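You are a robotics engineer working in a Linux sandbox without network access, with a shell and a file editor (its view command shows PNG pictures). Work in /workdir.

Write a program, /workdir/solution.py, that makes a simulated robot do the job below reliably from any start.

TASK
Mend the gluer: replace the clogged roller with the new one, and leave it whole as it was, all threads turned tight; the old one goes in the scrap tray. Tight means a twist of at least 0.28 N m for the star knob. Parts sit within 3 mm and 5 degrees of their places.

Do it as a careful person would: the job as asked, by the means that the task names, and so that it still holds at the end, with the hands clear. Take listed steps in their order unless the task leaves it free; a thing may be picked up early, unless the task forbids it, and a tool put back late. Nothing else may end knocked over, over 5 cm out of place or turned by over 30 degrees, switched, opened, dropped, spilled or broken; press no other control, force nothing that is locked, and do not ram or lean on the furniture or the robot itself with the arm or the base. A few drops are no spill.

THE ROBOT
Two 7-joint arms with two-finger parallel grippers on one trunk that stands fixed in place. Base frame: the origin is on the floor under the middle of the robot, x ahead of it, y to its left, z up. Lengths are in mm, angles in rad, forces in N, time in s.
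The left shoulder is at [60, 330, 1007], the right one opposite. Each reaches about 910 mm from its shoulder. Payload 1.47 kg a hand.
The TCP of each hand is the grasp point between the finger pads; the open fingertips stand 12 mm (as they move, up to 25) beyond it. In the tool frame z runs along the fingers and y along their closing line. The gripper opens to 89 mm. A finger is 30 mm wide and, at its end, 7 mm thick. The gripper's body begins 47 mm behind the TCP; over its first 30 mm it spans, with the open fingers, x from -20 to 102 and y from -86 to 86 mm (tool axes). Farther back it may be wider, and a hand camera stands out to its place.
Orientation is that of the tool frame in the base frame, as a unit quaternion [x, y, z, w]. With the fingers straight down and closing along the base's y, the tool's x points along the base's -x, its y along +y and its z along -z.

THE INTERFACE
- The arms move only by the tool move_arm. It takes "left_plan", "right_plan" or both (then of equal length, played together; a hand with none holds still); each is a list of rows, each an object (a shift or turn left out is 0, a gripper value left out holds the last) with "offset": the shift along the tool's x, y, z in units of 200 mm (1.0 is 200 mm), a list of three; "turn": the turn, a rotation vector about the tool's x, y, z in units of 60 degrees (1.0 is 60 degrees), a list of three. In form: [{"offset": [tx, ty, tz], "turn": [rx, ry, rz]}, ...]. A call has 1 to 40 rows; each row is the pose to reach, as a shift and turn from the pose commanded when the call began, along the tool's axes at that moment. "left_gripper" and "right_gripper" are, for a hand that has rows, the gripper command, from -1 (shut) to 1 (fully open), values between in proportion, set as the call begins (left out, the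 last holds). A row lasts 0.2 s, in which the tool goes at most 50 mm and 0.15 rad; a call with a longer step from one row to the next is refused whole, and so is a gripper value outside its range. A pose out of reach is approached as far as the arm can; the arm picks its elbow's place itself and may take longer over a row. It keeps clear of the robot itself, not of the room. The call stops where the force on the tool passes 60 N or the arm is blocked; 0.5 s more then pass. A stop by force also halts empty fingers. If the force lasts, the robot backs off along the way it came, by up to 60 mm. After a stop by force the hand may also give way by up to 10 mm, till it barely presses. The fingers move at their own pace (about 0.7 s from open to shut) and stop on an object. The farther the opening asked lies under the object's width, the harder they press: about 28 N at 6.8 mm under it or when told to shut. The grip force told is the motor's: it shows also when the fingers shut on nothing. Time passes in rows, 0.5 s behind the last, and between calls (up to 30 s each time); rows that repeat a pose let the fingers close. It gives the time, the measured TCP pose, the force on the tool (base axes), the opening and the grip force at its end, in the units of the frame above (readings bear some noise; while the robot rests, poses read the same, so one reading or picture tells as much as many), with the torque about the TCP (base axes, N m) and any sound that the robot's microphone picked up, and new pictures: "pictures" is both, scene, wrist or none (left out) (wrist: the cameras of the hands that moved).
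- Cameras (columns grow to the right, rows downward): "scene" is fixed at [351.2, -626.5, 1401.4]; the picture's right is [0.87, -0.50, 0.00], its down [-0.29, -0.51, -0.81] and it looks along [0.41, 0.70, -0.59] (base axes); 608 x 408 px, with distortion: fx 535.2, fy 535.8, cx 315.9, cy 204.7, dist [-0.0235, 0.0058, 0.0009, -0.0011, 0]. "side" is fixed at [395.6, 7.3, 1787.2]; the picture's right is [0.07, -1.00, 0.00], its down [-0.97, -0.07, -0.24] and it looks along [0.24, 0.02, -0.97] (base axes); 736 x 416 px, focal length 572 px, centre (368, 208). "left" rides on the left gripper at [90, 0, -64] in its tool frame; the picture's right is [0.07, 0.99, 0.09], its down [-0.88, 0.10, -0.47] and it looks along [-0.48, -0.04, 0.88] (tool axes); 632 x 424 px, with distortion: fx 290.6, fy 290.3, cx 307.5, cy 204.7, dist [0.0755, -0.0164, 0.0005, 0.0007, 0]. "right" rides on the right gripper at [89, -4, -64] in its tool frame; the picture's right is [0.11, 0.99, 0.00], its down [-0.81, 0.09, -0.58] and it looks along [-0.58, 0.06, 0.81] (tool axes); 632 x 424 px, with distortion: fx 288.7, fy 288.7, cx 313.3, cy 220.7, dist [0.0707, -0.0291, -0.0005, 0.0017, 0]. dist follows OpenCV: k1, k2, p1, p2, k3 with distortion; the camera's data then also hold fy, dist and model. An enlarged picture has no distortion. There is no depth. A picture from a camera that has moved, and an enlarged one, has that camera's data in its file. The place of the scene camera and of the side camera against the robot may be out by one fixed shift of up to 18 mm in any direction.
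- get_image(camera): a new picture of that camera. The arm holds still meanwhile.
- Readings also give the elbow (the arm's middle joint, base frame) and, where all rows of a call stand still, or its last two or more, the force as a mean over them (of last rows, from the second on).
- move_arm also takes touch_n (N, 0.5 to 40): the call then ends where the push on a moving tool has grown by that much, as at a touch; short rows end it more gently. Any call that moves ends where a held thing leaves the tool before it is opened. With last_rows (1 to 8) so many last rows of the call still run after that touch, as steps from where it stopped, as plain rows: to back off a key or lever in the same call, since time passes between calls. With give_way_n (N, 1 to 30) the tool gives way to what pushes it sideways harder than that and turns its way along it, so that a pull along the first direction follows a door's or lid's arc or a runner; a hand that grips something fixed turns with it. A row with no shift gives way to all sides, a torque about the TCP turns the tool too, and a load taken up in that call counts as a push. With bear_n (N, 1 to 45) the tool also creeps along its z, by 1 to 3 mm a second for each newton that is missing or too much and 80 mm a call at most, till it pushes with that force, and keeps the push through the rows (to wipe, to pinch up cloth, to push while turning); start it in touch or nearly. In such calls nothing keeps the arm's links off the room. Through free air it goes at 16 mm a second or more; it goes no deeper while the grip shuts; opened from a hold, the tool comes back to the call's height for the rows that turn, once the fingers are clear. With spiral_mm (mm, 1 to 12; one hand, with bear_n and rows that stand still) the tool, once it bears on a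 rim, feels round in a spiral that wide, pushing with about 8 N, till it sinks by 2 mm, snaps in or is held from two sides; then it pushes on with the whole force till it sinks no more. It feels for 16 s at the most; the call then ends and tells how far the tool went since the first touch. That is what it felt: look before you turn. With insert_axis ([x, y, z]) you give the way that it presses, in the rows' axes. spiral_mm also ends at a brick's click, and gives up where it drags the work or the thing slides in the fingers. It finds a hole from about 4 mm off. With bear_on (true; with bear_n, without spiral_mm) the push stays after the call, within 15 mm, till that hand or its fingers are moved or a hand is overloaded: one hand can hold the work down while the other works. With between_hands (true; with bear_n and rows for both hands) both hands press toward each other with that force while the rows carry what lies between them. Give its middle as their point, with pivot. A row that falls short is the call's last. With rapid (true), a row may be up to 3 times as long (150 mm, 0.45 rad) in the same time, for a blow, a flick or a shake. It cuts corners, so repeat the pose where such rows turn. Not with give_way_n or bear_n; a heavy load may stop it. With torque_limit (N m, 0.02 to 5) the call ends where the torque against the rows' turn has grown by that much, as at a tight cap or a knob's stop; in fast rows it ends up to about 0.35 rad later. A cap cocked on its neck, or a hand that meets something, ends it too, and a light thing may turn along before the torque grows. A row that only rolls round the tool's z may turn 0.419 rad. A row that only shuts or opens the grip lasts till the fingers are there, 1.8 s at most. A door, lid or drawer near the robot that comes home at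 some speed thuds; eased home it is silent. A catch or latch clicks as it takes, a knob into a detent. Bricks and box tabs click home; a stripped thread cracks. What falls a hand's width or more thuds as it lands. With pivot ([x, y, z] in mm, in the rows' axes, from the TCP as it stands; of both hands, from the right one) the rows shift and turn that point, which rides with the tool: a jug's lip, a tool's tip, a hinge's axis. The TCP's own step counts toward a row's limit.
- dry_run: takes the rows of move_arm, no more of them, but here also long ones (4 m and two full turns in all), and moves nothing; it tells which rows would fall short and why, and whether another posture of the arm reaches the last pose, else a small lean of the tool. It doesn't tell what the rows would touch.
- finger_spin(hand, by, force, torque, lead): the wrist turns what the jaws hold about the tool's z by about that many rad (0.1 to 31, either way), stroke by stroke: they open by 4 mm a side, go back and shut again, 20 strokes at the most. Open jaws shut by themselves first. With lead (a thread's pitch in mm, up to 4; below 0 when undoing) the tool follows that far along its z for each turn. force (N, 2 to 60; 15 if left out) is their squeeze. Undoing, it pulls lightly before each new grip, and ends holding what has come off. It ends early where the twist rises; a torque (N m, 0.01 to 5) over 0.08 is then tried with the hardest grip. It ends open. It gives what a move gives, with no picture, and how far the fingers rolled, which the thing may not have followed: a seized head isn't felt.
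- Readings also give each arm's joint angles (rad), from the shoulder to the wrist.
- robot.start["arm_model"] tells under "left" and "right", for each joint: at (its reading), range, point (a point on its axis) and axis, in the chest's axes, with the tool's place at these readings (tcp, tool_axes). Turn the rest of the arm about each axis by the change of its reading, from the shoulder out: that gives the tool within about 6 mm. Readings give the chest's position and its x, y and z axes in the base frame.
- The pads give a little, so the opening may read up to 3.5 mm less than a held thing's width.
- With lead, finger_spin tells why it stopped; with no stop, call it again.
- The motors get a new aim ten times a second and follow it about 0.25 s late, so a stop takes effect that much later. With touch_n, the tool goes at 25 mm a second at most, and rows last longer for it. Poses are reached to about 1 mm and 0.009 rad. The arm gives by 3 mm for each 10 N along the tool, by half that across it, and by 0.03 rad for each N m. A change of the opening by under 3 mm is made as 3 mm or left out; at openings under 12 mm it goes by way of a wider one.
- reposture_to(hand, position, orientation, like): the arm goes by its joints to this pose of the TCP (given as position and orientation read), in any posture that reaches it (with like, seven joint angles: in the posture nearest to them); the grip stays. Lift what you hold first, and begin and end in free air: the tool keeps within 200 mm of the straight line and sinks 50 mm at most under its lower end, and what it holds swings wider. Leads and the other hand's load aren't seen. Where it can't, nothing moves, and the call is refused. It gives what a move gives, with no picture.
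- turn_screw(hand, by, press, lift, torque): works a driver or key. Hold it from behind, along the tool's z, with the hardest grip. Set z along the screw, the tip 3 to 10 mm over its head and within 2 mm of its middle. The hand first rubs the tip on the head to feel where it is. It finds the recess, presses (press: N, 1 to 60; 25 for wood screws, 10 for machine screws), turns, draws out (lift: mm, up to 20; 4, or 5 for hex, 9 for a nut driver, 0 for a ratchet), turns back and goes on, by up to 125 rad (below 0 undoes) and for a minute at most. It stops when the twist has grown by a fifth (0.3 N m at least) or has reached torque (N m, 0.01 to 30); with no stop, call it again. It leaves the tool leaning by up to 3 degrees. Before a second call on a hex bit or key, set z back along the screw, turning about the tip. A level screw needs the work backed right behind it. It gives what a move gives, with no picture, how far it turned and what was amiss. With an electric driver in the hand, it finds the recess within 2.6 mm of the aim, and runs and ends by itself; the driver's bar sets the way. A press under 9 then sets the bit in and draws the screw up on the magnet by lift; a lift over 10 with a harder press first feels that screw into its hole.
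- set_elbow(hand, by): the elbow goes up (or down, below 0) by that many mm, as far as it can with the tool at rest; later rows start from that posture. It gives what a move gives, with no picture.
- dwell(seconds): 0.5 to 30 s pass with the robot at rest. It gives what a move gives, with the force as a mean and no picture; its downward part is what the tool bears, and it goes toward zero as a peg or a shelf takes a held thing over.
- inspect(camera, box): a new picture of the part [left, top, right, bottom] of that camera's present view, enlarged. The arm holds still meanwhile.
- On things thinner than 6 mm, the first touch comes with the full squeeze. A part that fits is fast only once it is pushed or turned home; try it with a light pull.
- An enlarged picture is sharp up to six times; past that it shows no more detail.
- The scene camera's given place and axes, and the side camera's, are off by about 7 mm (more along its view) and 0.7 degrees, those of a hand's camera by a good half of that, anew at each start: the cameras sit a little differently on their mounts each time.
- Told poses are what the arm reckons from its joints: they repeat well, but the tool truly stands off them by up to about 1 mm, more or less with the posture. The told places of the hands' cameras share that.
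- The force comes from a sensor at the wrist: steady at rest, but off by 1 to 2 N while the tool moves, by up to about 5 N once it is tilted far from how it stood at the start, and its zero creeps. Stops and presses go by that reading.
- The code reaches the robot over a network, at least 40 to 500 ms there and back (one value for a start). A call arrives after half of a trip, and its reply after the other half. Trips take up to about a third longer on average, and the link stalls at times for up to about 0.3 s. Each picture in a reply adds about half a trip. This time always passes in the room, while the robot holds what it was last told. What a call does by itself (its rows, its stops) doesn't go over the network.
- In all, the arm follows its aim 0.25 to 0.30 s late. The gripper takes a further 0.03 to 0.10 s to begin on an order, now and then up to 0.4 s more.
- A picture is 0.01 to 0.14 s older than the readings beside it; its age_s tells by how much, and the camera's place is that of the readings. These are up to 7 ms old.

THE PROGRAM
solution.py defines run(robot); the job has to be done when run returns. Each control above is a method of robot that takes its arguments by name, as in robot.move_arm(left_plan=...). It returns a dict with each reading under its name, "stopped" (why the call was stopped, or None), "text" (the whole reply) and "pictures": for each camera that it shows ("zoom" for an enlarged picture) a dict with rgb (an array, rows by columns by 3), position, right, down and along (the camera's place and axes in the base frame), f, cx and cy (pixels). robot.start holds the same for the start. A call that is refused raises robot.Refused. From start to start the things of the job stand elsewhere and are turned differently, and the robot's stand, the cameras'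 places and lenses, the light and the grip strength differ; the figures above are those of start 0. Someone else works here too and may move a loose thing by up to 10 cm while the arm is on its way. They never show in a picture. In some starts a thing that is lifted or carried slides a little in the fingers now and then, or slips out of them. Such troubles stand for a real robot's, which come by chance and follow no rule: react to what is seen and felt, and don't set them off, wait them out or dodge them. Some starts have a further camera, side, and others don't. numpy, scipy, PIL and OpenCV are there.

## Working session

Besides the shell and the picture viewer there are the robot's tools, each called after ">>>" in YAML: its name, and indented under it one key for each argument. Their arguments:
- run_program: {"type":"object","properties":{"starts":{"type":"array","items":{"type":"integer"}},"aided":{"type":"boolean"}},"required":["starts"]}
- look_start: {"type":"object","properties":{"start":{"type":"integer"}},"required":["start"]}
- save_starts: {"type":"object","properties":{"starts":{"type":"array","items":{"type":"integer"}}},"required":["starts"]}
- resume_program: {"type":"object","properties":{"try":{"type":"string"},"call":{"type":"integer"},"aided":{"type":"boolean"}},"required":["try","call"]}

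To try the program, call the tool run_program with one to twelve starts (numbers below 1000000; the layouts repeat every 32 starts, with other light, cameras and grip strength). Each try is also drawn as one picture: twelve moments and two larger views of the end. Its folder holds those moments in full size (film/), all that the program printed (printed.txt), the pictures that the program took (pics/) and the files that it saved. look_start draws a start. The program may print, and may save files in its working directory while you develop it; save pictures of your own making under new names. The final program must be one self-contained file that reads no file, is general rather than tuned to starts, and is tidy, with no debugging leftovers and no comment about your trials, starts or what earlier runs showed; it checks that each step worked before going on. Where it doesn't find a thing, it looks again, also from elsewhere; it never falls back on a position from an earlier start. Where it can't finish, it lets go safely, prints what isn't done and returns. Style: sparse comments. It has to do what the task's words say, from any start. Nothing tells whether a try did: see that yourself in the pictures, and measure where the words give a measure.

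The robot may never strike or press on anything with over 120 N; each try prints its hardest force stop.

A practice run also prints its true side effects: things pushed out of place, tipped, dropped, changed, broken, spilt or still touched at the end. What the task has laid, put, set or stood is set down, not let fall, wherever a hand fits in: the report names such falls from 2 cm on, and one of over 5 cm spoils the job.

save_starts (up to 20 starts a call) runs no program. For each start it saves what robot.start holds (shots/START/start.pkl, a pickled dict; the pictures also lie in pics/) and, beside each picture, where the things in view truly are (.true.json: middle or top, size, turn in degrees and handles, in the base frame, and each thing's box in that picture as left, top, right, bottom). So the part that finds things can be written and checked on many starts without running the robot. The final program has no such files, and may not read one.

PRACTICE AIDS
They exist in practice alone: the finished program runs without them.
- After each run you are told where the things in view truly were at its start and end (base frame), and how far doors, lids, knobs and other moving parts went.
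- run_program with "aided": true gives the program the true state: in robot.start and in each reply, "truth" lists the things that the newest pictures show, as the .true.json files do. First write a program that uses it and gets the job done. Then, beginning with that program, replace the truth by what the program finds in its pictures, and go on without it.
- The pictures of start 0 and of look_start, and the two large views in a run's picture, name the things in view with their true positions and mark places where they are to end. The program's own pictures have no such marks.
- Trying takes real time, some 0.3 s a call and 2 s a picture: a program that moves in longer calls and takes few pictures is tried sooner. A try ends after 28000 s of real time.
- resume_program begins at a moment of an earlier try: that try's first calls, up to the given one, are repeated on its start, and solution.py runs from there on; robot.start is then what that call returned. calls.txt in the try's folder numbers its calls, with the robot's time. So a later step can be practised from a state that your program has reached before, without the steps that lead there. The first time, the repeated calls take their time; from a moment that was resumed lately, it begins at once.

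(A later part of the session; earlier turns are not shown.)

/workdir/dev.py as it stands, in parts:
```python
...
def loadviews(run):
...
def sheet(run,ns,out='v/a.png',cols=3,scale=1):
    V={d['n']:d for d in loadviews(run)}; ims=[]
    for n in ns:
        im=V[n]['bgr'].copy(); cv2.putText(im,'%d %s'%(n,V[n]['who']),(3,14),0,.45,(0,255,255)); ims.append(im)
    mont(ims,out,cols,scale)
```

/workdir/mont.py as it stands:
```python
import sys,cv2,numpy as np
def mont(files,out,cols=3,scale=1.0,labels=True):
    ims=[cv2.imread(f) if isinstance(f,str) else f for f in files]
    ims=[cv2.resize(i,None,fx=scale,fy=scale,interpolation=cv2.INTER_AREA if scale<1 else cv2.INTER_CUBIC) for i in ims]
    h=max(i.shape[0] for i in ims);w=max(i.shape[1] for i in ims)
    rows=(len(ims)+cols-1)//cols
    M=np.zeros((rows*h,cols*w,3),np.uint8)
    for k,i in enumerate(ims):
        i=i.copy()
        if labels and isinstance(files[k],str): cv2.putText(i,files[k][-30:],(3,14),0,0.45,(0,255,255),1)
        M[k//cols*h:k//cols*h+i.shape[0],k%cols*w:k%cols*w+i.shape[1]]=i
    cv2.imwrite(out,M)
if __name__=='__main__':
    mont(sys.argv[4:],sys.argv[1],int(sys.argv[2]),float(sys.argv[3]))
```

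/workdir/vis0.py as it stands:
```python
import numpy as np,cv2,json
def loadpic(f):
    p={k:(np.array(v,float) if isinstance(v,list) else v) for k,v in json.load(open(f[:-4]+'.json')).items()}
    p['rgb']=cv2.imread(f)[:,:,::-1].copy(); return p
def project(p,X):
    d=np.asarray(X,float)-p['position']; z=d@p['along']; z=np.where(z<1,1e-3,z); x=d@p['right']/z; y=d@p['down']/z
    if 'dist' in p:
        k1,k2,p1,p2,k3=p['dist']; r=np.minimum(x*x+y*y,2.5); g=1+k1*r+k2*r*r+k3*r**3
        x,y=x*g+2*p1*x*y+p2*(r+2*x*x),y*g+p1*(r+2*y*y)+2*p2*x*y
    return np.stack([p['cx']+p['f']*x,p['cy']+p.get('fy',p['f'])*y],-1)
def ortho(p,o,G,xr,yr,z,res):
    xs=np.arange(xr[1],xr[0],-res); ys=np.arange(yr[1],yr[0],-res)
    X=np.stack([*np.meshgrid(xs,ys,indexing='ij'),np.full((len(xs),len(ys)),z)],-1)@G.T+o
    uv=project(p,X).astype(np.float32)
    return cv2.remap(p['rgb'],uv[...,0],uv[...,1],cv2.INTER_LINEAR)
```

```bash
cd /workdir && cat src/a_geom.py src/b_shape.py src/d_view.py; cat E L D.py
```

```text
"""Replace the gluer's clogged roller: knob off, yoke off, swap rollers, yoke on, knob tight."""
import copy
import math

import cv2
import numpy as np
from scipy.spatial.transform import Rotation

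# Lengths are in mm and angles in degrees. Poses are 4 x 4 matrices.
EX, EY, EZ = np.eye(3)


class Trouble(Exception):
    pass


class Slipped(Trouble):
    def __init__(self, arm, part):
        super().__init__(f"the {part.name} slipped out of the fingers")
        self.arm = arm


def vec(*values):
    return np.array(values, float)


def norm(v):
    return float(np.linalg.norm(v))


def unit(v):
    v = np.asarray(v, float)
    return v / np.maximum(np.linalg.norm(v, axis=-1, keepdims=True), 1e-9)


def wrap(angle, period=360.0):
    return (angle + period / 2) % period - period / 2


def turn(rotvec):
    return Rotation.from_rotvec(np.asarray(rotvec, float), degrees=True).as_matrix()


def rotvec(R):
    return Rotation.from_matrix(R).as_rotvec(degrees=True)


def pose(p=(0, 0, 0), R=None):
    T = np.eye(4)
    T[:3, 3] = p
    if R is not None:
        T[:3, :3] = R
    return T


def flat(p, yaw):
    return pose(p, turn(yaw * EZ))


def nudge(x):
    return pose(x[:3], turn(x[3:6]))


def tilt(axis, angle):
    return pose(R=turn(angle * axis))


def shifted(T, by):
    return pose(by) @ T


def inv(T):
    return pose(-T[:3, :3].T @ T[:3, 3], T[:3, :3].T)


def apply(T, points):
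    return np.asarray(points, float) @ T[:3, :3].T + T[:3, 3]


def heading(v):
    return math.degrees(math.atan2(v[1], v[0]))


def ray(yaw):
    return vec(math.cos(math.radians(yaw)), math.sin(math.radians(yaw)), 0)


def between(a, b):
    return math.degrees(math.acos(np.clip(unit(a) @ unit(b), -1, 1)))


def rectangle(x0, x1, y0, y1):
    return [(x0, y0), (x1, y0), (x1, y1), (x0, y1)]


def circle(r, n=16, centre=(0, 0)):
    a = np.arange(n) * 2 * math.pi / n
    return np.c_[np.cos(a), np.sin(a)] * r + centre


# ---------------------------------------------------------------- shapes

RED, GREEN, BLUE, ANY = range(4)
ALONG_Y = pose(R=turn(-90 * EX))


class Shape:
    """Convex solids, which hide things, and samples of rounded edges, which are fitted."""

    def __init__(self):
        self.solids = []
        self.edges = np.zeros((0, 14))

    def solid(self, polygon, z0, z1, frame=None):
        a = np.asarray(polygon, float)
        side = unit(np.roll(a, -1, 0) - a)
        n = np.r_[np.c_[side[:, 1], -side[:, 0], 0 * side[:, 0]], [EZ, -EZ]]
        d = np.r_[(n[:-2, :2] * a).sum(1), z1, -z0]
        if frame is not None:
            n = n @ frame[:3, :3].T
            d = d + n @ frame[:3, 3]
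        self.solids.append((n, d))
        return self

    def edge(self, a, b, n1, n2, radius, colour, frame, margin=0.0, gap=2.5):
        length = norm(b - a) - 2 * margin
        if length <= 0:
            return
        frame = np.eye(4) if frame is None else frame
        t = unit(b - a)
        count = max(1, round(length / gap))
        s = margin + (np.arange(count) + 0.5) * length / count
        core = apply(frame, a + s[:, None] * t - radius * (n1 + n2) / (1 + n1 @ n2))
        rest = np.r_[(np.array([t, n1, n2]) @ frame[:3, :3].T).ravel(), radius, colour]
        self.edges = np.r_[self.edges, np.c_[core, np.tile(rest, (count, 1))]]

    def outline(self, polygon, z0, z1, colour, fillet=0.0, corner=0.0, frame=None, faces=(-1, 1), uprights=True):
        a = np.c_[np.asarray(polygon, float), np.zeros(len(polygon))]
        b = np.roll(a, -1, 0)
        out = np.cross(unit(b - a), EZ)
        for i in range(len(a)):
            for s in faces:
                z = EZ * (z1 if s > 0 else z0)
                self.edge(a[i] + z, b[i] + z, out[i], s * EZ, fillet, colour, frame, corner)
            if uprights and np.cross(out[i - 1], out[i])[2] > 0:
                self.edge(a[i] + z0 * EZ, a[i] + z1 * EZ, out[i - 1], out[i], corner, colour, frame, fillet + 0.5)
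        return self

    def block(self, x0, x1, y0, y1, z0, z1, colour=None, **options):
        polygon = rectangle(x0, x1, y0, y1)
        if colour is not None:
            self.outline(polygon, z0, z1, colour, **options)
        return self.solid(polygon, z0, z1)

    def rod(self, r, z0, z1, colour=None, frame=None, fillet=0.0, faces=(-1, 1)):
        if colour is not None:
            self.outline(circle(r, max(16, int(2.5 * r))), z0, z1, colour, fillet, 0, frame, faces, False)
            self.outline(rectangle(-r, r, -r, r), z0, z1, colour, fillet, r, frame, ())
        return self.solid(circle(r), z0, z1, frame)

    def grown(self, by):
        shape = Shape()
        shape.solids = [(n, limit + by) for n, limit in self.solids]
        return shape

    def filling(self, gap=6):
        steps = np.arange(-17, 18) * gap
        points = np.stack(np.meshgrid(steps, steps, steps), -1).reshape(-1, 3)
        return points[np.any([(points @ n.T <= limit).all(1) for n, limit in self.solids], axis=0)]

    def exit(self, T, points, way, margin):
        """The share of the way from each point after which the shape, grown by the margin, is left for good."""
        p, d = apply(inv(T), points), way @ T[:3, :3]
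        last = np.zeros(p.shape[:-1])
        for n, limit in self.solids:
            room, rate = limit + margin - p @ n.T, d @ n.T
            t = room / np.where(abs(rate) < 1e-9, 1e-9, rate)
            enter = np.where(rate < -1e-9, t, 0).max(-1)
            leave = np.where(rate >= -1e-9, t, 1).min(-1)
            last = np.maximum(last, leave * (leave > enter))
        return last

    def hides(self, T, points, eye):
        return self.exit(T, points, eye - points, -0.6) > 0


def fingertip(width):
    """How far the fingertips stand beyond the TCP at this opening."""
    return math.sqrt(55 ** 2 - (width / 2 - 8.9) ** 2) - 30


def fingers(width):
    tip, shape = fingertip(width), Shape()
    for s in (-1, 1):
        for half, thick, z1 in ((17.5, 10, tip + 3), (17.5, 16, tip - 10), (19, 45, tip - 34)):
            y = sorted((s * (width / 2 - 2), s * (width / 2 + thick)))
            shape.block(-half, half, *y, -60, z1)
    return shape


BODY = np.array([(x, y, -43) for x in (-23, 23) for y in (-80, -55, -28, 0, 28, 55, 80)]
                + [(x, y, -43) for x in (50, 78, 106) for y in (-27, 0, 27)]
                + [(x, y, z) for x, y in circle(48, 8) for z in (-85, -130, -190)])


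def hand(width):
    """Points on the fingers and round the gripper's body."""
    return np.r_[[(x, s * (width / 2 + y), fingertip(width) - z) for x in (-15, -5, 5, 15) for s in (-1, 1)
                  for y, z in ((0, 0), (4, 0), (7, 0), (13, 13), (25, 36), (40, 45))], BODY]
# ---------------------------------------------------------------- pictures and model fitting

def chroma(rgb):
    return np.log(rgb[..., [0, 2]] / rgb[..., 1:2])


class View:
    """A picture with its camera.

    `fix` corrects the camera's given place, `masks` hide parts of the picture, `ground` is the bench's chroma.
    """

    def __init__(self, picture, fix=None, masks=(), ground=None):
        self.rgb = np.asarray(picture["rgb"], np.float32)
        self.given = pose(picture["position"], np.c_[picture["right"], picture["down"], picture["along"]])
        self.fix = np.eye(4) if fix is None else fix
        self.focal = vec(picture["f"], picture.get("fy", picture["f"]))
        self.centre = vec(picture["cx"], picture["cy"])
        self.dist = np.asarray(picture.get("dist", np.zeros(5)), float)
        self.masks, self.ground, self.tones = list(masks), ground, {}
        self.size = vec(*self.rgb.shape[1::-1])

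    @property
    def camera(self):
        return self.given @ self.fix

    def project(self, points, camera=None):
        c = apply(inv(self.camera if camera is None else camera), points)
        z = np.maximum(c[..., 2], 1e-3)
        x, y = c[..., 0] / z, c[..., 1] / z
        k1, k2, p1, p2, k3 = self.dist
        r = np.minimum(x * x + y * y, 2.5)
        g = 1 + r * (k1 + r * (k2 + r * k3))
        xy = np.stack([x * g + 2 * p1 * x * y + p2 * (r + 2 * x * x), y * g + p1 * (r + 2 * y * y) + 2 * p2 * x * y], -1)
        return xy * self.focal + self.centre

    def scale(self, points):
        """Pixels per mm at these points."""
        return self.focal[0] / np.linalg.norm(points - self.camera[:3, 3], axis=-1)

    def inside(self, uv, margin=0):
        return ((uv >= margin) & (uv <= self.size - 1 - margin)).all(-1)

    def sees(self, points, parts=(), margin=2):
        seen = self.inside(self.project(points), margin)
        for shape, T in [*self.masks, *parts]:
            if seen.any():
                seen[seen] = ~shape.hides(T, points[seen], self.camera[:3, 3])
        return seen

    def sample(self, uv, image=None):
        image = self.rgb if image is None else image
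        grid = np.clip(uv, -9, 9999).astype(np.float32).reshape(len(uv), -1, 2)
        out = cv2.remap(image, grid, None, cv2.INTER_LINEAR, borderMode=cv2.BORDER_REPLICATE)
        return out.reshape(uv.shape[:-1] + image.shape[2:])

    def tone(self, part, points):
        """How far the picture has the part's colour at these points, from 0 to 1."""
        if part not in self.tones:
            rgb = cv2.GaussianBlur(self.rgb, (0, 0), 1) + 4
            light = np.median(rgb[rgb[..., 1] >= np.median(rgb[..., 1])], axis=0)
            if self.ground is not None:
                light[[0, 2]] = light[1] * np.exp(self.ground)
            self.tones[part] = np.clip(part.tone(*np.moveaxis(rgb / light, -1, 0)), 0, 1).astype(np.float32)
        return self.sample(self.project(points), self.tones[part])


def contour(view, shape, T, parts):
    """The visible silhouette of a shape: points in its own frame, pixels, outward normals, colours."""
    core, along, n1, n2 = (shape.edges[:, i:i + 3] for i in (0, 3, 6, 9))
    sight = core - apply(inv(T), view.camera[:3, 3])
    out = unit(np.cross(along, sight))
    out *= np.sign((out * (n1 + n2)).sum(1))[:, None]
    points = core + out * shape.edges[:, 12:13]
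    keep = (sight * n1).sum(1) * (sight * n2).sum(1) < 0
    keep[keep] = view.sees(apply(T, points[keep] + 0.3 * out[keep]), parts, 4)
    points, along, out = points[keep], along[keep], out[keep]
    uv = view.project(apply(T, points))
    normal = unit(view.project(apply(T, points + 0.1 * along)) - uv)[:, ::-1] * (1, -1)
    normal *= np.sign((normal * (view.project(apply(T, points + 0.1 * out)) - uv)).sum(1))[:, None]
    colours = shape.edges[keep, 13].astype(int)
    for other, U in parts:
        if other is TRAY.shape and shape is YOKE.shape:
            colours[other.hides(U, apply(T, points + sight[keep]), view.camera[:3, 3])] = ANY
    return points, uv, normal, colours


CONTRAST = np.array([[1, -1, 0], [-1, 1, 0], [-1, 0, 1], [0, 0, 0]], float)


def find_edges(view, uv, normal, colours, reach):
    """Along each normal, the offset of the best edge within reach, and its strength."""
    steps = np.arange(-reach - 2, reach + 2.1, 0.5)
    across = normal[:, ::-1] * (1, -1)
    line = uv[:, None] + steps[None, :, None] * normal[:, None]
    profile = sum(view.sample(line + k * across[:, None]) for k in (-1.2, 0, 1.2)) / 3
    drop = profile[:, :-4] + profile[:, 1:-3] - profile[:, 3:-1] - profile[:, 4:]
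    strength = np.where((colours == ANY)[:, None], np.linalg.norm(drop, axis=2) * 0.5,
                        (drop * CONTRAST[colours][:, None]).sum(2)) / 2
    steps = steps[2:-2]
    left, mid, right = strength[:, :-2], strength[:, 1:-1], strength[:, 2:]
    merit = np.where((mid >= left) & (mid > right) & (mid > 0), np.sqrt(abs(mid)), 0)
    merit = merit * np.exp(-0.5 * (steps[1:-1] / reach) ** 2)
    i, k = np.arange(len(uv)), merit.argmax(1)
    a, b, c = left[i, k], mid[i, k], right[i, k]
    offset = steps[1:-1][k] + 0.25 * (a - c) / np.minimum(a - 2 * b + c, -1e-6)
    found = merit[i, k] > 0
    return np.where(found, offset, 0), np.where(found, b, 0)


def fit(views, place, spread, reaches=(14, 9, 6, 4, 3, 2.5, 2.5), others=(), calibrate=False, start=None):
    """Fits the parts `place(x)` to the edges in the views; `spread` is how far each x is expected from 0.

    Returns x and the share of the silhouette that was found. With `calibrate` the camera's fix is fitted too.
    """
    n = len(spread)
    spread = np.r_[spread, 0.3, [5, 5, 5, 0.6, 0.6, 0.6] if calibrate else []]
    x = np.zeros(len(spread))
    if start is not None:
        x[:n] = start
    fix, share = views[0].fix, 0.0

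    def errors(x):
        poses = [T for _, T in place(x[:n])]
        lens = fix @ nudge(x[n + 1:]) if calibrate else None
        return np.concatenate([
            ((v.project(apply(poses[i], p), v.given @ lens if calibrate else None) - goal) * normal).sum(1) + x[n]
            for v, i, p, goal, normal, _ in matches])

    for reach in reaches:
        parts, matches = place(x[:n]), []
        for view in views:
            for i, (shape, T) in enumerate(parts):
                points, uv, normal, colours = contour(view, shape, T, [*parts, *others])
                if len(points):
                    offset, strength = find_edges(view, uv, normal, colours, reach)
                    matches.append((view, i, points, uv + offset[:, None] * normal, normal, strength))
        if sum(len(m[2]) for m in matches) < 12:
            return x[:n], 0.0
        strength = np.concatenate([m[5] for m in matches])
        slack = np.concatenate([np.maximum(1, 0.5 * v.scale(apply(parts[i][1], p))) for v, i, p, *_ in matches])
        trust = np.clip((strength - 3) / 12, 0, 1)
        e = errors(x) / slack
        J = np.array([(errors(x + 0.01 * d) / slack - e) / 0.01 for d in np.eye(len(x))]).T
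        step = np.zeros(len(x))
        for scale in (0.6, 0.4, 0.25, 0.2, 0.2):
            scale *= reach
            w = trust / (1 + ((e + J @ step) / scale) ** 2) ** 2 / (scale + 0.5) ** 2
            step = -np.linalg.solve(J.T @ (J * w[:, None]) + np.diag(spread ** -2.0), J.T @ (w * e) + x / spread ** 2)
        x = x + step
        share = np.sum((abs(e + J @ step) < 1.0) & (strength > 6)) / max(len(e), 30)
        if calibrate:
            for view in views:
                view.fix = fix @ nudge(x[n + 1:])
    return x[:n], share


#!/bin/bash
# E run [from] [to]: only the events
./L $1 "${2:-prepare}" "$3" | awk '/^ *[0-9]+ /{n=$1; if (/left the tool|out of reach|blocked|heard/ || (/TOUCH/ && /lower<pick/)) print substr($0,1,150); next} {print n, $0}' | sed -E 's/at \[[^]]*\] //; s/ cpu [01]\.[0-9]//; s/ age 0//; s/ >>//; s/clogged roller/old/; s/new roller/new/' | grep -v -E "${X:-turn_knob|pick .* True}" | cut -c1-${W:-170}
#!/bin/bash
# L run from-pattern [to-pattern] : compact log (Q=1 keeps joints)
sed -n "/$2/,/${3:-^calls}/p" runs/$1/log.txt | sed 's/stopped in row.*touch.*/TOUCH/; s/   */ /g; s/\[ /[/g; s/ \]/]/g' | if [ -z "$Q" ]; then sed -E 's/ q( -?[0-9.]+){7}//'; else cat; fi | cut -c1-${W:-230}
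import sys,re,glob
for run in sorted(glob.glob('runs/%s_start*'%sys.argv[1]),key=lambda r:int(r.split('start')[1])):
    L=open(run+'/log.txt').read().split('\n'); o=[]; last={}; cnt={}; n=0; fmax=(0,0,'')
    for l in L:
        m=re.match(r' *(\d+) +[\d.]+ [lr] (\S+)',l)
        if m:
            n=int(m[1]); who=m[2]
            f=[float(x) for x in re.search(r' f \[([^]]*)\]',l)[1].split()]; f=sum(x*x for x in f)**.5
            if 'knob_is_free' not in who: fmax=max(fmax,(round(f),n,who.split('<')[0]))
            for k in ('heard','out of reach','left the tool','blocked'):
                if k in l: o.append('%d:%s:%s'%(n,who,l[l.index(k):][:14]))
            if who.startswith('shut'): last={}
            for k in ('lower<insert','lower<start_thread','lower<pick','look<search','shut<grip_knob'):
                if who.startswith(k): cnt[k]=cnt.get(k,0)+1
            if who.startswith(('lower<pick','lower<grip')) and 'touch' in l: o.append('%d:picktouch'%n)
        m=re.search(r'inspect_hold (.*) hold \[([^]]*)\]',l)
        if m:
            h=[float(x) for x in m[2].split()]
            if m[1] in last and max(abs(a-b) for a,b in zip(h,last[m[1]]))>2: o.append('%d:slide %s %s'%(n,m[1],[round(a-b) for a,b in zip(h,last[m[1]])]))
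            last={m[1]:h}
        m=re.search(r'>> (\w+) (\w+).*ERR \[([^]]*)\] (\S+) \(tilt \S+ age 0',l)
        if m and (max(abs(float(x)) for x in m[3].split())>3 or abs(float(m[4]))>3): o.append('%d:ERR %s %s'%(n,m[1][:4],m[2]))
        elif ' False ' in l: o.append('%d:unseen'%n)
    print(run.split('start')[1],' '.join('%s=%d'%(k.split('<')[1][:6],v) for k,v in sorted(cnt.items())),'F',*fmax,'|','; '.join(o)[:420])
```

```bash
cd /workdir && W=150 ./E 024_start8 '===== yoke_off' | tail -30; echo ------; W=150 ./E 024_start29 '===== knob_off' | head -40
```

```text
 ===== yoke_off after call 285
  grasp yoke (array([42. , 0. , 18.9]), 'rel 0 lean 0 aside 0 clash 0 strain -0')
290  spot yoke True yaw 3.6 tilt 0.4 ERR [0.5 -0.9 -0.9] 0.6 (tilt 0) [1.0]
294  place yoke (array([-8.2, 449.3, -74.]), np.float32(35.0))
295  INJECT drop yoke [-2.2 30.5 37.4]
306  spot scrap tray True yaw 76.9 tilt 0.5 ERR [-1.1 1.7 1.] 0.9 (tilt 0) [0.86]
321  spot scrap tray True yaw 77.1 tilt 0.9 ERR [2.2 1.1 0.] 1.1 (tilt 0) [0.79]
338 782.7 l travel<ring<search [-2.6 -150. 139.7] r50 l0 s604 w 88.9 f [-0.2 0.6 0.2] tq -0.08 -0.05 -0.02 left hand out of reach, approached as far a
349  spot scrap tray True yaw 77.1 tilt 0.5 ERR [-4.7 -0.6 -1.9] 1.1 (tilt 0 age 9) [0.78]
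380  spot scrap tray True yaw 78.0 tilt 0.4 ERR [3.6 -4. -3.2] 2.0 (tilt 0) [1.0]
414  spot scrap tray False yaw 78.0 tilt 0.4 ERR [3.6 -4. -3.2] 2.0 (tilt 0) [0.0]
417 calls 417 pictures 122 sim 975.8 real 907
------
 ===== knob_off after call 50
  place yoke (array([13.2, 510.1, -74.]), np.float32(30.0))
137  inspect_hold knob hold [0.1 0.1 16.7] yaw -132.9 tilt 1.9 ERR [0.2 -0.7 -0.8] 0.1 (tilt 0) [0.78, 0.77, 0.77, 0.78, 0
137  place knob (array([124., 162., -68.]), np.float32(32.9535))
138  INJECT drop knob [41.6 -1.5 43.4]
149  spot scrap tray True yaw 104.7 tilt 0.3 ERR [-2.4 -1. -0.2] 0.7 (tilt 0) [0.93]
157  search knob yaw 51.2 tilt 0.8 ERR [0.6 -0.4 -1.] 1.2 (tilt 0) G [41.9 -0.5 29.2] [0.93, 0.9, 0.84] cpu 7.2
168  spot knob True yaw 46.1 tilt 0.1 ERR [0.6 -1.2 -0.3] 1.1 (tilt 0) [0.8]
178  spot knob True yaw 45.3 tilt 0.1 ERR [0.5 -1. -0.4] 0.3 (tilt 0) [0.8]
188  spot knob True yaw 46.8 tilt 1.3 ERR [1. -1.4 0.2] 0.8 (tilt 0) [0.78]
198  spot knob True yaw 45.9 tilt 0.4 ERR [0.7 -1. -0.3] 0.9 (tilt 0) [0.78]
212  spot knob True yaw 46.5 tilt 1.7 ERR [0.6 -1.4 0.3] -0.5 (tilt 0) [0.72]
222  spot knob True yaw 44.8 tilt 0.1 ERR [0.5 -1.1 -0.3] 0.8 (tilt 0) [0.78]
232  spot knob True yaw 44.7 tilt 0.1 ERR [0.8 -1.1 -0.6] 0.7 (tilt 0) [0.78]
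242  spot knob True yaw 44.8 tilt 0.1 ERR [0.8 -1. -0.6] 0.8 (tilt 0) [0.78]
252  spot knob True yaw 46.6 tilt 0.9 ERR [0.9 -1.2 -0.1] 0.6 (tilt 0) [0.78]
266  spot knob True yaw 46.8 tilt 1.3 ERR [0.1 0.7 -2.8] 0.8 (tilt 0) [0.78]
280  spot knob True yaw 46.9 tilt 0.2 ERR [0.7 -0. -1.8] 1.9 (tilt 0) [0.83]
290  spot knob True yaw 47.8 tilt 0.1 ERR [0.5 -0.8 -0.8] 0.8 (tilt 0) [0.79]
300  spot knob True yaw 46.1 tilt 0.1 ERR [0.6 -1.2 -0.5] 1.1 (tilt 0) [0.82]
310  spot knob True yaw 44.1 tilt 2.1 ERR [0.6 -0.4 -1.7] 0.1 (tilt 0) [0.78]
320  spot knob True yaw 45.0 tilt 1.1 ERR [0.4 -0.2 -1.3] 0.0 (tilt 0) [0.8]
330  spot knob True yaw 44.3 tilt 0.1 ERR [0.4 -1.3 -0.4] 0.3 (tilt 0) [0.78]
340  spot knob True yaw 46.4 tilt 0.3 ERR [0.6 -1.3 -0.3] 0.4 (tilt 0) [0.8]
350  spot knob True yaw 44.7 tilt 0.4 ERR [0.7 -1.1 -0.2] 0.7 (tilt 0) [0.78]
360  spot knob True yaw 45.3 tilt 0.1 ERR [0.8 -0.9 -0.2] 1.3 (tilt 0) [0.83]
370  spot knob True yaw 44.7 tilt 2.5 ERR [0.8 -0.9 -0.7] -0.3 (tilt 0) [0.78]
384  spot knob True yaw 46.2 tilt 2.8 ERR [0.2 0.4 -2.4] 0.2 (tilt 0) [0.78]
398  spot knob True yaw 45.2 tilt 0.2 ERR [0.5 -0.1 -1.7] 1.2 (tilt 0) [0.8]
408  spot knob True yaw 44.4 tilt 0.1 ERR [0.6 -1.1 -0.7] 0.4 (tilt 0) [0.8]
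418  spot knob True yaw 45.7 tilt 0.1 ERR [0.8 -1.3 -0.2] 0.7 (tilt 0) [0.78]
428  spot knob True yaw 47.2 tilt 0.1 ERR [0.6 -1. -0.6] 1.2 (tilt 0) [0.79]
438  spot knob True yaw 44.3 tilt 0.3 ERR [0.8 -1. -0.7] 0.3 (tilt 0) [0.75]
448  spot knob True yaw 47.1 tilt 0.1 ERR [0.7 -1.2 -0.3] 1.1 (tilt 0) [0.8]
458  spot knob True yaw 46.4 tilt 3.1 ERR [1.1 -1.9 0.5] 0.4 (tilt 0) [0.77]
468  spot knob True yaw 46.0 tilt 0.3 ERR [0.6 -1.4 -0.2] 1.0 (tilt 0) [0.78]
478  spot knob True yaw 44.4 tilt 0.2 ERR [0.5 -1. -0.5] 0.4 (tilt 0) [0.77]
488 calls 488 pictures 61 sim 1124.4 real 910
```

```bash
cd /workdir && cat dev.py; cat t17.py | head -40; cat t22.py; ls runs/024_start8 runs/024_start8/film | head -40
```

```text
import glob,pickle,json,sys,time
for f in sorted(glob.glob('/workdir/src/[a-g]_*.py')): exec(compile(open(f).read(),f,'exec'))
from mont import mont
from vis0 import loadpic
from kin0 import truth
np.set_printoptions(precision=2,suppress=True,linewidth=200)
def mk(v,fix=None): return View(v['pic'],fix,[(fingers(v['w']),pose(v['p'],v['R']))])
def runs(): return {int(f.split('start')[1].split('/')[0]):pickle.load(open(f,'rb')) for f in sorted(glob.glob('/workdir/runs/01[12]_*/views.pkl'))}
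def draw(view,parts,scale=2,crop=True,pad=25,size=None):
    im=cv2.resize(view.rgb[:,:,::-1].astype(np.uint8),None,fx=scale,fy=scale,interpolation=cv2.INTER_CUBIC); U=[]
    for sh,T in parts:
        if len(sh.edges)==0: continue
        p,uv,n,c=contour(view,sh,T,parts); U.append(uv)
        for u in uv: cv2.circle(im,tuple(((u+.5)*scale*16-8).astype(int)),12,(0,255,255),-1,cv2.LINE_AA,4)
    U=np.concatenate(U)
    if crop and len(U):
        a=np.maximum((U.min(0)-pad)*scale,0).astype(int); b=((U.max(0)+pad)*scale).astype(int); im=im[a[1]:b[1],a[0]:b[0]]
    if size: k=size/max(im.shape[:2]); im=cv2.resize(im,None,fx=k,fy=k,interpolation=cv2.INTER_AREA)
    return im
def gtruth(s): y=truth(s)['bearing yoke']; return flat(y['centre'],y['yaw']+90)
def orthog(view,G,xr,yr,z,res,grid=10):
    xs=np.arange(xr[1],xr[0],-res); ys=np.arange(yr[1],yr[0],-res)
    X=apply(G,np.stack([*np.meshgrid(xs,ys,indexing='ij'),np.full((len(xs),len(ys)),z)],-1))
    im=np.clip(255*(view.sample(view.project(X))[:,:,::-1]/255)**0.75,0,255).astype(np.uint8).copy(); o=im.copy()
    for x in range(-1000,1000,grid):
        r=int(round((xr[1]-x)/res)); c=int(round((yr[1]-x)/res))
        if 0<=r<len(xs): o[r]=255; 
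        if 0<=c<len(ys): o[:,c]=255
    im=cv2.addWeighted(im,.75,o,.25,0)
    for x in range(-1000,1000,2*grid):
        cv2.putText(im,str(x),(0,int((xr[1]-x)/res)+4),0,.4,(0,255,255)); cv2.putText(im,str(x),(int((yr[1]-x)/res)-12,10),0,.4,(0,255,255))
    return im
def loadviews(run):
    out=[]
    for d in pickle.load(open(f'runs/{run}/views.pkl','rb')):
        g=d['given']; pic=dict(rgb=cv2.imdecode(d['jpg'],1),position=g[:3,3],right=g[:3,0],down=g[:3,1],along=g[:3,2],f=d['focal'][0],fy=d['focal'][1],cx=d['centre'][0],cy=d['centre'][1],dist=d['dist'])
        d['view']=View(pic,d['fix'],[(fingers(d['w']),d['tool'])]); d['bgr']=pic['rgb'][:,:,::-1].copy(); out.append(d)
    for side in ('left','right'):
        cal=[d for d in out if d['side']==side and 'calibrate' in d['who']]; own=[d for d in out if d['side']==side and 'find_gluer' not in d['who']]
        if cal:
            for d in cal: d['view'].fix=own[-1]['fix']
            c=bench_chroma([d['view'] for d in cal],own[-1]['G'])
            for d in own: d['view'].ground=c
    return out
BYNAME={p.name:p for p in (YOKE,KNOB,OLD,NEW,TRAY)}
def sheet(run,ns,out='v/a.png',cols=3,scale=1):
    V={d['n']:d for d in loadviews(run)}; ims=[]
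    for n in ns:
        im=V[n]['bgr'].copy(); cv2.putText(im,'%d %s'%(n,V[n]['who']),(3,14),0,.45,(0,255,255)); ims.append(im)
    mont(ims,out,cols,scale)
from dev import *
NAMES = {'yoke': 'bearing yoke', 'knob': 'star knob', 'clogged roller': 'clogged roller', 'new roller': 'roller', 'scrap tray': 'scrap tray'}
def tpose(d,part):
    t=d['truth'].get(NAMES[part.name])
    if t is None: return None
    U=flat(t['centre'],t['yaw']+(90 if part in (YOKE,OLD,NEW) else 0))
    return U@pose((0,5,0)) if part in (OLD,NEW) else U
class A: pass
if __name__=='__main__':
  for run in sys.argv[1:]:
    o=[]
    for d in loadviews(run):
        if 'inspect_hold' not in d['who']: continue
        a=A(); a.look=lambda:d['view']; a.load=BYNAME[d['load']]; a.pose=d['tool']; a.hold=d['hold']; t=time.time()
        Job.inspect_hold(None,a); U=tpose(d,a.load)
        if U is not None: o.append('%s%.1f'%(d['load'][0],norm((a.load.pose-U)[:3,3])))
    print(run,*o,'%.2fs'%(time.time()-t))
from t21 import *
from multiprocessing import Pool
cv2.setNumThreads(1)
def centre(part,T): return apply(T,(0,-5,0)) if part in ROLLERS else T[:3,3]
def test(i):
    x=X[i]; part=x['part']; G=x['wide'][0]['G']; o=[]; ims=[]
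    for p in PARTS:
        p.pose=None
        for d in x['wide']:
            t=d['truth'].get(NAMES[p.name])
            if t and (t['tilt']<3 or p in ROLLERS and t['foot_top_z'][1]-t['foot_top_z'][0]<53): p.pose=tpose(d,p)
    others=neighbours(part,G); c=vec(*x['t']['centre'])
    for kind in ('wide','near'):
        vs=[d['view'] for d in x[kind]]; t=time.time()
        if not vs: continue
        if kind=='wide': g=candidates(vs,part,apply(G,np.r_[x['drop'][:2],BENCH]),260,range(10,111,20),4 if part is KNOB else 6)
        else: g=candidates(vs,part,c+(8,-8,8),40,(-24,-12,0,12),2 if part is KNOB else 4)
        t1=time.time()-t; T,m=find(vs,part,g,others)
        if T is None: o.append(kind+' none'); continue
        k=[j for j,U in enumerate(g) if norm(U[:3,3]-c)<30]
        o.append('%s seed%s m%.2f err %.1f tilt %.0f t%.0f+%.0f'%(kind,k[:1],m,norm(centre(part,T)-c),between(T[:3,2],EZ) if part not in ROLLERS else 90-between(T[:3,1],EZ),t1,time.time()-t-t1))
        v=min(vs,key=lambda v:norm(v.project(T[:3,3])-(316,170))); im=draw(v,[(part.shape,T)],3,size=260); cv2.putText(im,'%d %.2f'%(x['s'],m),(3,16),0,.6,(0,255,255),2); ims+=[im]*int(norm(centre(part,T)-c)>6)
    if ims or min(float(re.search(r' m(\S+)',l)[1]) for l in o)<.78: print(x['s'],part.name,x['t']['tilt'],'|',' | '.join(o),flush=True)
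    return ims
X=[x for x in samples('023') if x['at'][2]>-100 and x['part'].name[0] in sys.argv[1]]; X.sort(key=lambda x:x['part'].name)
with Pool(2) as P: ims=sum(P.map(test,range(len(X)),1),[])
ims and mont(ims,'v/a.png',7,1)
runs/024_start8:
calls.txt
film
film.png
log.txt
pics
printed.txt
solution.py
states.pkl
views.pkl

runs/024_start8/film:
00_0s.png
01_42s.png
02_74s.png
03_123s.png
04_176s.png
05_251s.png
06_316s.png
07_434s.png
08_595s.png
09_785s.png
10_877s.png
11_976s.png
```

```bash
cd /workdir && ./L 024_start29 '^157' '^179' | cut -c1-170; python3 -c "
from dev import *
V=loadviews('024_start8')
print([(d['n'],d['who'][:18]) for d in V if 295<d['n']<345])
for d in V:
    if d['n']==306: print(d['truth'].get('bearing yoke'))
sheet('024_start8',[d['n'] for d in V if 295<d['n']<315][:6],scale=.7)
"
```

```text
157 448.3 l look<ring<search [42.2 -0.8 139.6] r310 l0 s587 w 88.7 f [-0.3 0.3 -0.1] tq -0.08 -0.04 0.01
 >> search knob at [676.6 190.6 841.] yaw 51.2 tilt 0.8 ERR [0.6 -0.4 -1.] 1.2 (tilt 0 age 0) G [41.9 -0.5 29.2] [0.93, 0.9, 0.84] cpu 7.2
158 457.6 l travel<grip_knob<unscrew [42. -0.4 92.2] r145 l0 s574 w 60.1 f [-0.4 0.2 -0.2] tq -0.05 -0.06 0.01
159 459.1 l travel<grip_knob<unscrew [42.2 -0.4 86.1] r124 l0 s573 w 60.1 f [-0.4 0.1 -0.1] tq -0.04 -0.06 0.01
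160 463.3 l lower<grip_knob<unscrew [41.4 -0.7 45.8] r124 l0 s564 w 60.1 f [-0.3 -0.1 -0.1] tq 0.01 -0.05 0.00
161 465.2 l shut<grip_knob<unscrew [41.7 -0.8 46.5] r124 l0 s565 w 39.1 f [-0.2 -0. -0.] tq 0.00 -0.04 0.00
162 466.7 l turn_knob<unscrew<fetch [42.3 -3.1 46.2] r126 l0 s566 w 41.2 f [2.7 -2.4 -0.4] tq 0.01 0.02 0.03 stopped in row 3 (left): the torque grew by the amount asked;
 >> turn_knob by 116.1 knob [41.93, -0.5, 29.21] twist 0.04 [] cpu 0.0
163 468.9 l release<unscrew<fetch [42.4 -3.2 46.2] r126 l0 s566 w 59.5 f [-0.3 -0. -0.4] tq -0.02 -0.05 0.01
164 470.1 l grip_knob<unscrew<fetch [41.3 1.5 46.2] r126 l0 s563 w 59.5 f [-0.3 -0.1 -0.2] tq 0.00 -0.03 0.01
165 472.3 l shut<grip_knob<unscrew [41.2 1.1 46.3] r126 l0 s564 w 41.2 f [-0.3 -0.1 -0.1] tq -0.02 -0.04 0.01
166 474.1 l release<grip_knob<unscrew [41.2 1.1 46.3] r126 l0 s564 w 59.5 f [-0.3 -0.1 -0.1] tq -0.02 -0.04 0.01
167 476.0 l rise<grip_knob<unscrew [41.5 1. 101.8] r126 l0 s576 w 59.5 f [-0.4 0.1 -0.2] tq -0.03 -0.04 0.00
168 477.2 l look<grip_knob<unscrew [41.4 0.9 101.3] r126 l0 s576 w 59.5 f [-0.3 0.1 -0.1] tq -0.03 -0.04 0.00
 >> spot knob True at [676.6 189.8 841.7] yaw 46.1 tilt 0.1 ERR [0.6 -1.2 -0.3] 1.1 (tilt 0 age 0) [0.8] cpu 0.0
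169 478.8 l travel<grip_knob<unscrew [41.3 -1. 86.3] r119 l0 s573 w 59.5 f [-0.8 0.1 -0.6] tq -0.02 -0.10 0.02
170 482.9 l lower<grip_knob<unscrew [41.9 -1.3 46.2] r119 l0 s565 w 59.5 f [-0.4 0.2 0.] tq -0.05 -0.06 0.01
171 485.1 l shut<grip_knob<unscrew [41.6 -1. 47.3] r119 l0 s563 w 39.1 f [-0.4 0. 0.1] tq -0.01 -0.05 0.01
172 486.6 l turn_knob<unscrew<fetch [42.4 -3.9 46.9] r126 l0 s565 w 41.5 f [3.4 -2.6 0.1] tq 0.06 0.08 -0.02 stopped in row 3 (left): the torque grew by the amount asked;
 >> turn_knob by 121.1 knob [41.8, -1.24, 29.97] twist -0.02 [] cpu 0.0
173 488.4 l release<unscrew<fetch [41.4 -1.9 47.1] r126 l0 s564 w 60.1 f [-0.1 -0.2 -0.4] tq -0.04 -0.10 0.01
174 489.7 l grip_knob<unscrew<fetch [41.2 0.9 47.4] r126 l0 s564 w 60.1 f [0.1 0.2 -0.2] tq -0.06 0.00 0.02
175 491.8 l shut<grip_knob<unscrew [41.3 0.9 47.7] r126 l0 s564 w 41.2 f [-0.4 0.2 -0.1] tq -0.05 -0.05 0.02
176 493.6 l release<grip_knob<unscrew [41.3 0.9 47.6] r126 l0 s564 w 59.5 f [-0.4 0.1 -0.2] tq -0.05 -0.06 0.02
177 495.6 l rise<grip_knob<unscrew [40.8 0.7 101.8] r126 l0 s576 w 59.5 f [-0.7 -0.1 -0.2] tq -0.01 -0.11 0.00
178 496.8 l look<grip_knob<unscrew [40.9 0.6 101.8] r126 l0 s576 w 59.5 f [-0.7 0. -0.1] tq -0.02 -0.10 0.00
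 >> spot knob True at [676.5 190. 841.6] yaw 45.3 tilt 0.1 ERR [0.5 -1. -0.4] 0.3 (tilt 0 age 0) [0.8] cpu 0.0
179 498.4 l travel<grip_knob<unscrew [41.4 -0.6 87.2] r118 l0 s572 w 59.5 f [-0.6 0. -0.2] tq -0.03 -0.08 0.01
[(300, 'ring<search<yoke_o'), (302, 'ring<search<yoke_o'), (304, 'ring<search<yoke_o'), (306, 'ring<search<yoke_o'), (308, 'ring<search<yoke_o'), (311, 'ring<search<yoke_o'), (313, 'ring<search<yoke_o'), (315, 'ring<search<yoke_o'), (317, 'ring<search<yoke_o'), (319, 'ring<search<yoke_o'), (321, 'ring<search<yoke_o'), (323, 'ring<search<yoke_o'), (325, 'ring<search<yoke_o'), (327, 'ring<search<yoke_o'), (329, 'ring<search<yoke_o'), (331, 'ring<search<yoke_o'), (333, 'ring<search<yoke_o'), (335, 'ring<search<yoke_o'), (337, 'ring<search<yoke_o'), (343, 'ring<search<yoke_o')]
{'name': 'bearing yoke', 'centre': [606.0, 188.0, 796.0], 'size': [124.0, 118.0, 16.0], 'yaw': -98.0, 'tilt': 50, 'foot_top_z': [743.0, 849.0]}
```

View /workdir/v/a.png

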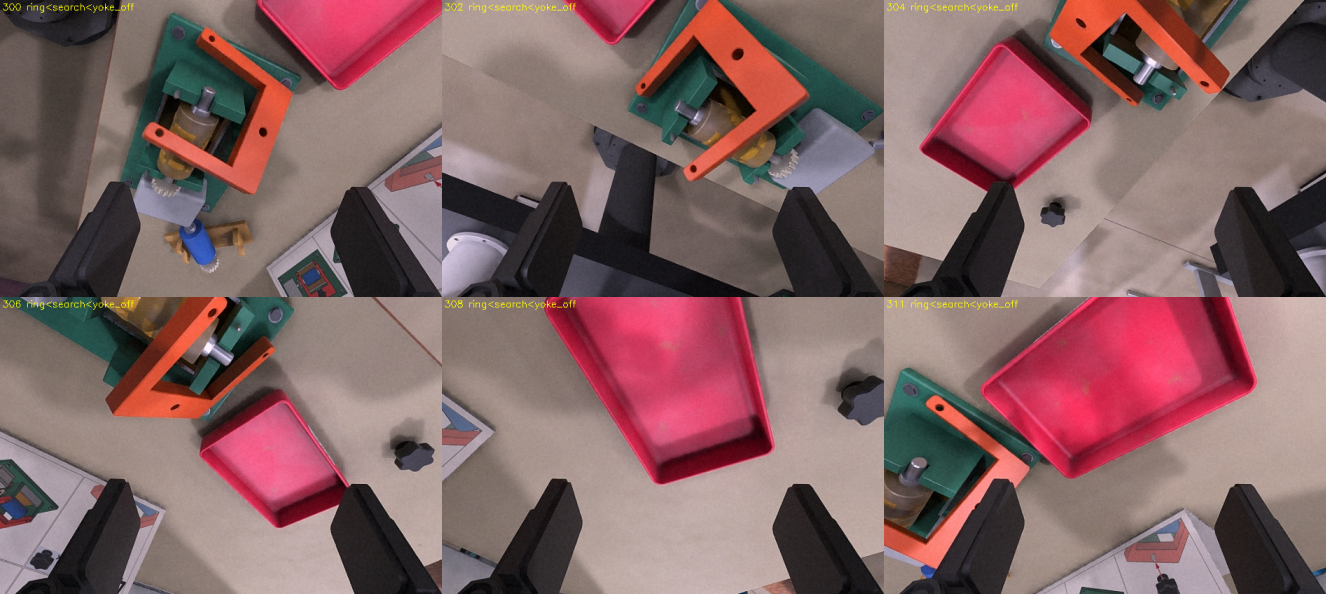

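```bash
cd /workdir && grep -E '^(13[2-9]|14[0-1]|162) ' runs/024_start29/log.txt | sed -E 's/ q( -?[0-9.]+){7}//; s/  +/ /g' | cut -c1-330; tail -5 runs/024_start29/printed.txt; grep 'scrap tray' runs/024_start31/log.txt | sed -E 's/  +/ /g' | cut -c1-130
```

```text
132 386.8 l release<unscrew<fetch [41.7 -0.5 46.1] r240 l0 s564 w 60.1 f [-0.5 0.2 -0.3] tq -0.05 -0.09 0.01
133 391.4 l grip_knob<unscrew<fetch [41.6 -0. 45.9] r120 l0 s563 w 60.1 f [-0.3 0.1 -0.2] tq -0.03 -0.05 0.00
134 393.5 l shut<grip_knob<unscrew [41.6 -0.1 45.5] r120 l0 s563 w 39.1 f [-0.3 0.2 -0.1] tq -0.05 -0.06 -0.01
135 398.3 l turn_knob<unscrew<fetch [41.3 -1.1 46. ] r240 l0 s565 w 39.1 f [-0.3 0.4 -0.1] tq -0.04 -0.07 0.00
136 400.0 l knob_is_free<unscrew<fetch [41.4 -0.7 51.1] r240 l0 s566 w 39.1 f [-0.6 0.2 -0.5] tq -0.06 -0.08 0.00
137 401.2 l look<inspect_hold<unscrew [41.4 -0.7 51.1] r240 l0 s566 w 39.1 f [-0.6 0.2 -0.5] tq -0.05 -0.08 0.00
138 402.8 l carry<park<knob_off [41.5 -1.4 60.1] r240 l0 s568 w 39.1 f [-0.4 -0.1 -0.3] tq -0.01 -0.05 0.01
139 404.5 l carry<park<knob_off [63.6 43.8 50.7] r255 l1 s574 w 46.8 f [-0.4 -0.1 -0.1] tq -0.01 -0.05 0.00
140 406.7 l carry<park<knob_off [63.4 43. 50.6] r255 l1 s574 w 0.0 f [-0.2 0.1 -0.1] tq -0.04 -0.03 0.00
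141 408.0 l knob_off [64.5 43.6 85.7] r255 l0 s582 w 0.0 f [-0.3 -0.1 0.3] tq -0.01 -0.05 0.00
162 466.7 l turn_knob<unscrew<fetch [42.3 -3.1 46.2] r126 l0 s566 w 41.2 f [ 2.7 -2.4 -0.4] tq 0.01 0.02 0.03 stopped in row 3 (left): the torque grew by the amount asked; the commanded pose is now the measured one
The knob slipped out of the fingers.
Stopped: the knob does not come off. Not done: take the knob off, take the yoke off, scrap the clogged roller, fit the new roller, put the yoke back, turn the knob tight, check the gluer.
 >> search scrap tray at [596.1 200.4 760. ] yaw 87.5 tilt 0.1 ERR [ 0.1 -0.6 1. ] 0.5 (tilt 0 age 0) G [-39.6 268.9 -63.5] [0.99]
 >> spot scrap tray False at [596.1 200.4 760. ] yaw 87.5 tilt 0.1 ERR [ 0.1 -0.6 1. ] 0.5 (tilt 0 age 0) [0.47] cpu 1.4
 >> spot scrap tray True at [593.7 199.4 762.9] yaw 87.4 tilt 1.2 ERR [-2.3 -1.6 3.9] 0.4 (tilt 0 age 0) [0.86] cpu 0.1
 >> spot scrap tray True at [594.1 198.2 763.9] yaw 86.9 tilt 1.3 ERR [-1.9 -2.8 4.9] -0.1 (tilt 0 age 0) [0.92] cpu 0.1
 >> spot scrap tray True at [594.9 202.3 757.9] yaw 87.5 tilt 0.1 ERR [-1.1 0.3 -1.1] 0.5 (tilt 0 age 0) [0.98] cpu 0.0
 >> spot scrap tray True at [594.5 248.8 759.3] yaw 88.2 tilt 0.2 ERR [-0.5 -0.2 0.3] 0.2 (tilt 0 age 0) [0.89] cpu 2.5
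 >> spot scrap tray True at [594.6 263.2 757.8] yaw 88.1 tilt 1.4 ERR [-0.4 14.2 -1.2] 0.1 (tilt 0 age 0) [0.82] cpu 0.3
 >> spot scrap tray True at [594.1 277.7 757.8] yaw 88.1 tilt 2.7 ERR [-0.9 28.7 -1.2] 0.1 (tilt 0 age 0) [0.83] cpu 0.3
 >> spot scrap tray True at [593.6 292.1 757.6] yaw 88.1 tilt 4.1 ERR [-1.4 43.1 -1.4] 0.1 (tilt 0 age 0) [0.82] cpu 0.3
 >> spot scrap tray False at [593.6 292.1 757.6] yaw 88.1 tilt 4.1 ERR [-1.4 43.1 -1.4] 0.1 (tilt 0 age 0) [0.17] cpu 0.0
 >> search scrap tray at [594.6 247. 751.7] yaw 88.2 tilt 0.2 ERR [-0.4 -2. -7.3] 0.2 (tilt 0 age 0) G [-43.8 315.4 -71.7] [1.0] c
 >> spot scrap tray False at [594.6 247. 751.7] yaw 88.2 tilt 0.2 ERR [-0.4 -2. -7.3] 0.2 (tilt 0 age 0) [0.19] cpu 0.0
 >> search scrap tray at [595.1 248.7 757.5] yaw 88.2 tilt 0.2 ERR [ 0.1 -0.3 -1.5] 0.2 (tilt 0 age 0) G [-43.4 317. -65.9] [1.0] 
 >> spot scrap tray True at [594.3 248.6 760.1] yaw 88.2 tilt 0.2 ERR [-0.7 -0.4 1.1] 0.2 (tilt 0 age 0) [0.98] cpu 0.1
 >> spot scrap tray True at [594.3 248.6 760.1] yaw 88.2 tilt 0.2 ERR [-0.7 -0.4 1.1] 0.2 (tilt 0 age 0) [0.98] cpu 0.1
 >> spot scrap tray True at [592.8 250.3 761.4] yaw 87.7 tilt 0.1 ERR [-2.2 1.3 2.4] -0.3 (tilt 0 age 0) [0.84] cpu 0.1
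 >> spot scrap tray False at [592.8 250.3 761.4] yaw 87.7 tilt 0.1 ERR [-2.2 1.3 2.4] -0.3 (tilt 0 age 0) [0.47] cpu 0.9
 >> spot scrap tray False at [592.8 250.3 761.4] yaw 87.7 tilt 0.1 ERR [-2.2 1.3 2.4] -0.3 (tilt 0 age 0) [0.54] cpu 1.0
 >> spot scrap tray False at [592.8 250.3 761.4] yaw 87.7 tilt 0.1 ERR [-2.2 1.3 2.4] -0.3 (tilt 0 age 0) [0.0] cpu 0.0
```

```bash
cd /workdir && W=150 ./E 024_start31 '===== scrap' '===== fit_new' | head -70; python3 -c "
from dev import *
V=loadviews('024_start31'); last=None
for d in V:
    t=d['truth'].get('scrap tray')
    if t and t['centre']!=last: print(d['n'],d['who'],t['centre']); last=t['centre']
"
```

```text
 ===== scrap_old_roller after call 211
  grasp old (array([0. , 0. , 12.7]), 'rel 0 lean 0 aside 0 clash 0 strain -0')
217  spot old True yaw -3.5 tilt 0.4 ERR [-0.2 -0.5 -1.1] 0.5 (tilt 15) [0.74]
222  INJECT drop old [-34.6 172.4 6.1]
225  inspect_hold old hold [-0. 0.1 12.8] yaw -3.4 tilt 0.3 ERR [-1.3 51.2 22.2] -8.4 (tilt 32) [0.19, 0.18, 0.
225  spot scrap tray True yaw 87.5 tilt 0.1 ERR [-1.1 0.3 -1.1] 0.5 (tilt 0) [0.98]
236  spot scrap tray True yaw 88.2 tilt 0.2 ERR [-0.5 -0.2 0.3] 0.2 (tilt 0) [0.89] cpu 2.5
236  search old yaw 6.3 tilt 37.5 ERR [0. -2.1 -2.5] 0.3 (tilt 53) G [-46.3 236. -34.] [0.89, 0.78] cpu 7.6
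236  grasp old (array([0. , -6.4, 11.]), 'rel 30 lean 7 aside 0 clash 0 strain 8')
240  spot old True yaw 6.6 tilt 37.1 ERR [-0.3 -1.5 -4.2] 0.6 (tilt 53) [0.62]
246  inspect_hold old hold [0.5 -0.1 11.4] yaw -1.4 tilt 0.2 ERR [-0.2 -0.5 -0.4] 0.6 (tilt 40) [0.55, 0.36, 0.
246  spot scrap tray True yaw 88.1 tilt 1.4 ERR [-0.4 14.2 -1.2] 0.1 (tilt 0) [0.82]
248  inspect_hold old hold [0.3 -0. 11.4] yaw -2.2 tilt 0.3 ERR [-0.1 0.7 -0.7] 0.8 (tilt 39) [0.59, 0.4, 0.46,
248  spot scrap tray True yaw 88.1 tilt 2.7 ERR [-0.9 28.7 -1.2] 0.1 (tilt 0) [0.83]
250  inspect_hold old hold [0.3 0.1 11.6] yaw -1.6 tilt 0.1 ERR [-0.3 0.2 -0.6] 0.4 (tilt 40) [0.52, 0.33, 0.38
250  spot scrap tray True yaw 88.1 tilt 4.1 ERR [-1.4 43.1 -1.4] 0.1 (tilt 0) [0.82]
253  inspect_hold old hold [0.5 0.1 11.5] yaw 178.0 tilt 0.1 ERR [-0.3 -0.8 -0.5] 1.0 (tilt 40) [0.65, 0.21, 0.
253  spot scrap tray False yaw 88.1 tilt 4.1 ERR [-1.4 43.1 -1.4] 0.1 (tilt 0) [0.17]
255  search scrap tray yaw 88.2 tilt 0.2 ERR [-0.4 -2. -7.3] 0.2 (tilt 0) G [-43.8 315.4 -71.7] [1.0]
257  inspect_hold old hold [0.3 0.2 11.7] yaw 178.3 tilt 0.3 ERR [-0.6 -1.5 -0.6] 0.3 (tilt 39) [0.66, 0.28, 0.
257  spot scrap tray False yaw 88.2 tilt 0.2 ERR [-0.4 -2. -7.3] 0.2 (tilt 0) [0.19]
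259  search scrap tray yaw 88.2 tilt 0.2 ERR [0.1 -0.3 -1.5] 0.2 (tilt 0) G [-43.4 317. -65.9] [1.0] cpu 2.0
273  spot scrap tray True yaw 88.2 tilt 0.2 ERR [-0.7 -0.4 1.1] 0.2 (tilt 0) [0.98]
273  search old yaw 178.3 tilt 0.3 ERR [-0.1 -1.1 0.6] 0.3 (tilt 45) G [-42.8 317.3 -57.9] [0.98, 0.83] cpu 6.1
273  spot scrap tray True yaw 88.2 tilt 0.2 ERR [-0.7 -0.4 1.1] 0.2 (tilt 0) [0.98]
273 ===== fit_new_roller after call 273
4 find_gluer<prepare [596.0, 201.0, 759.0]
225 inspect_hold<lay_in_tray<scrap_old_roller [596.0, 202.0, 759.0]
230 ring<search<scrap_old_roller [595.0, 249.0, 759.0]
```

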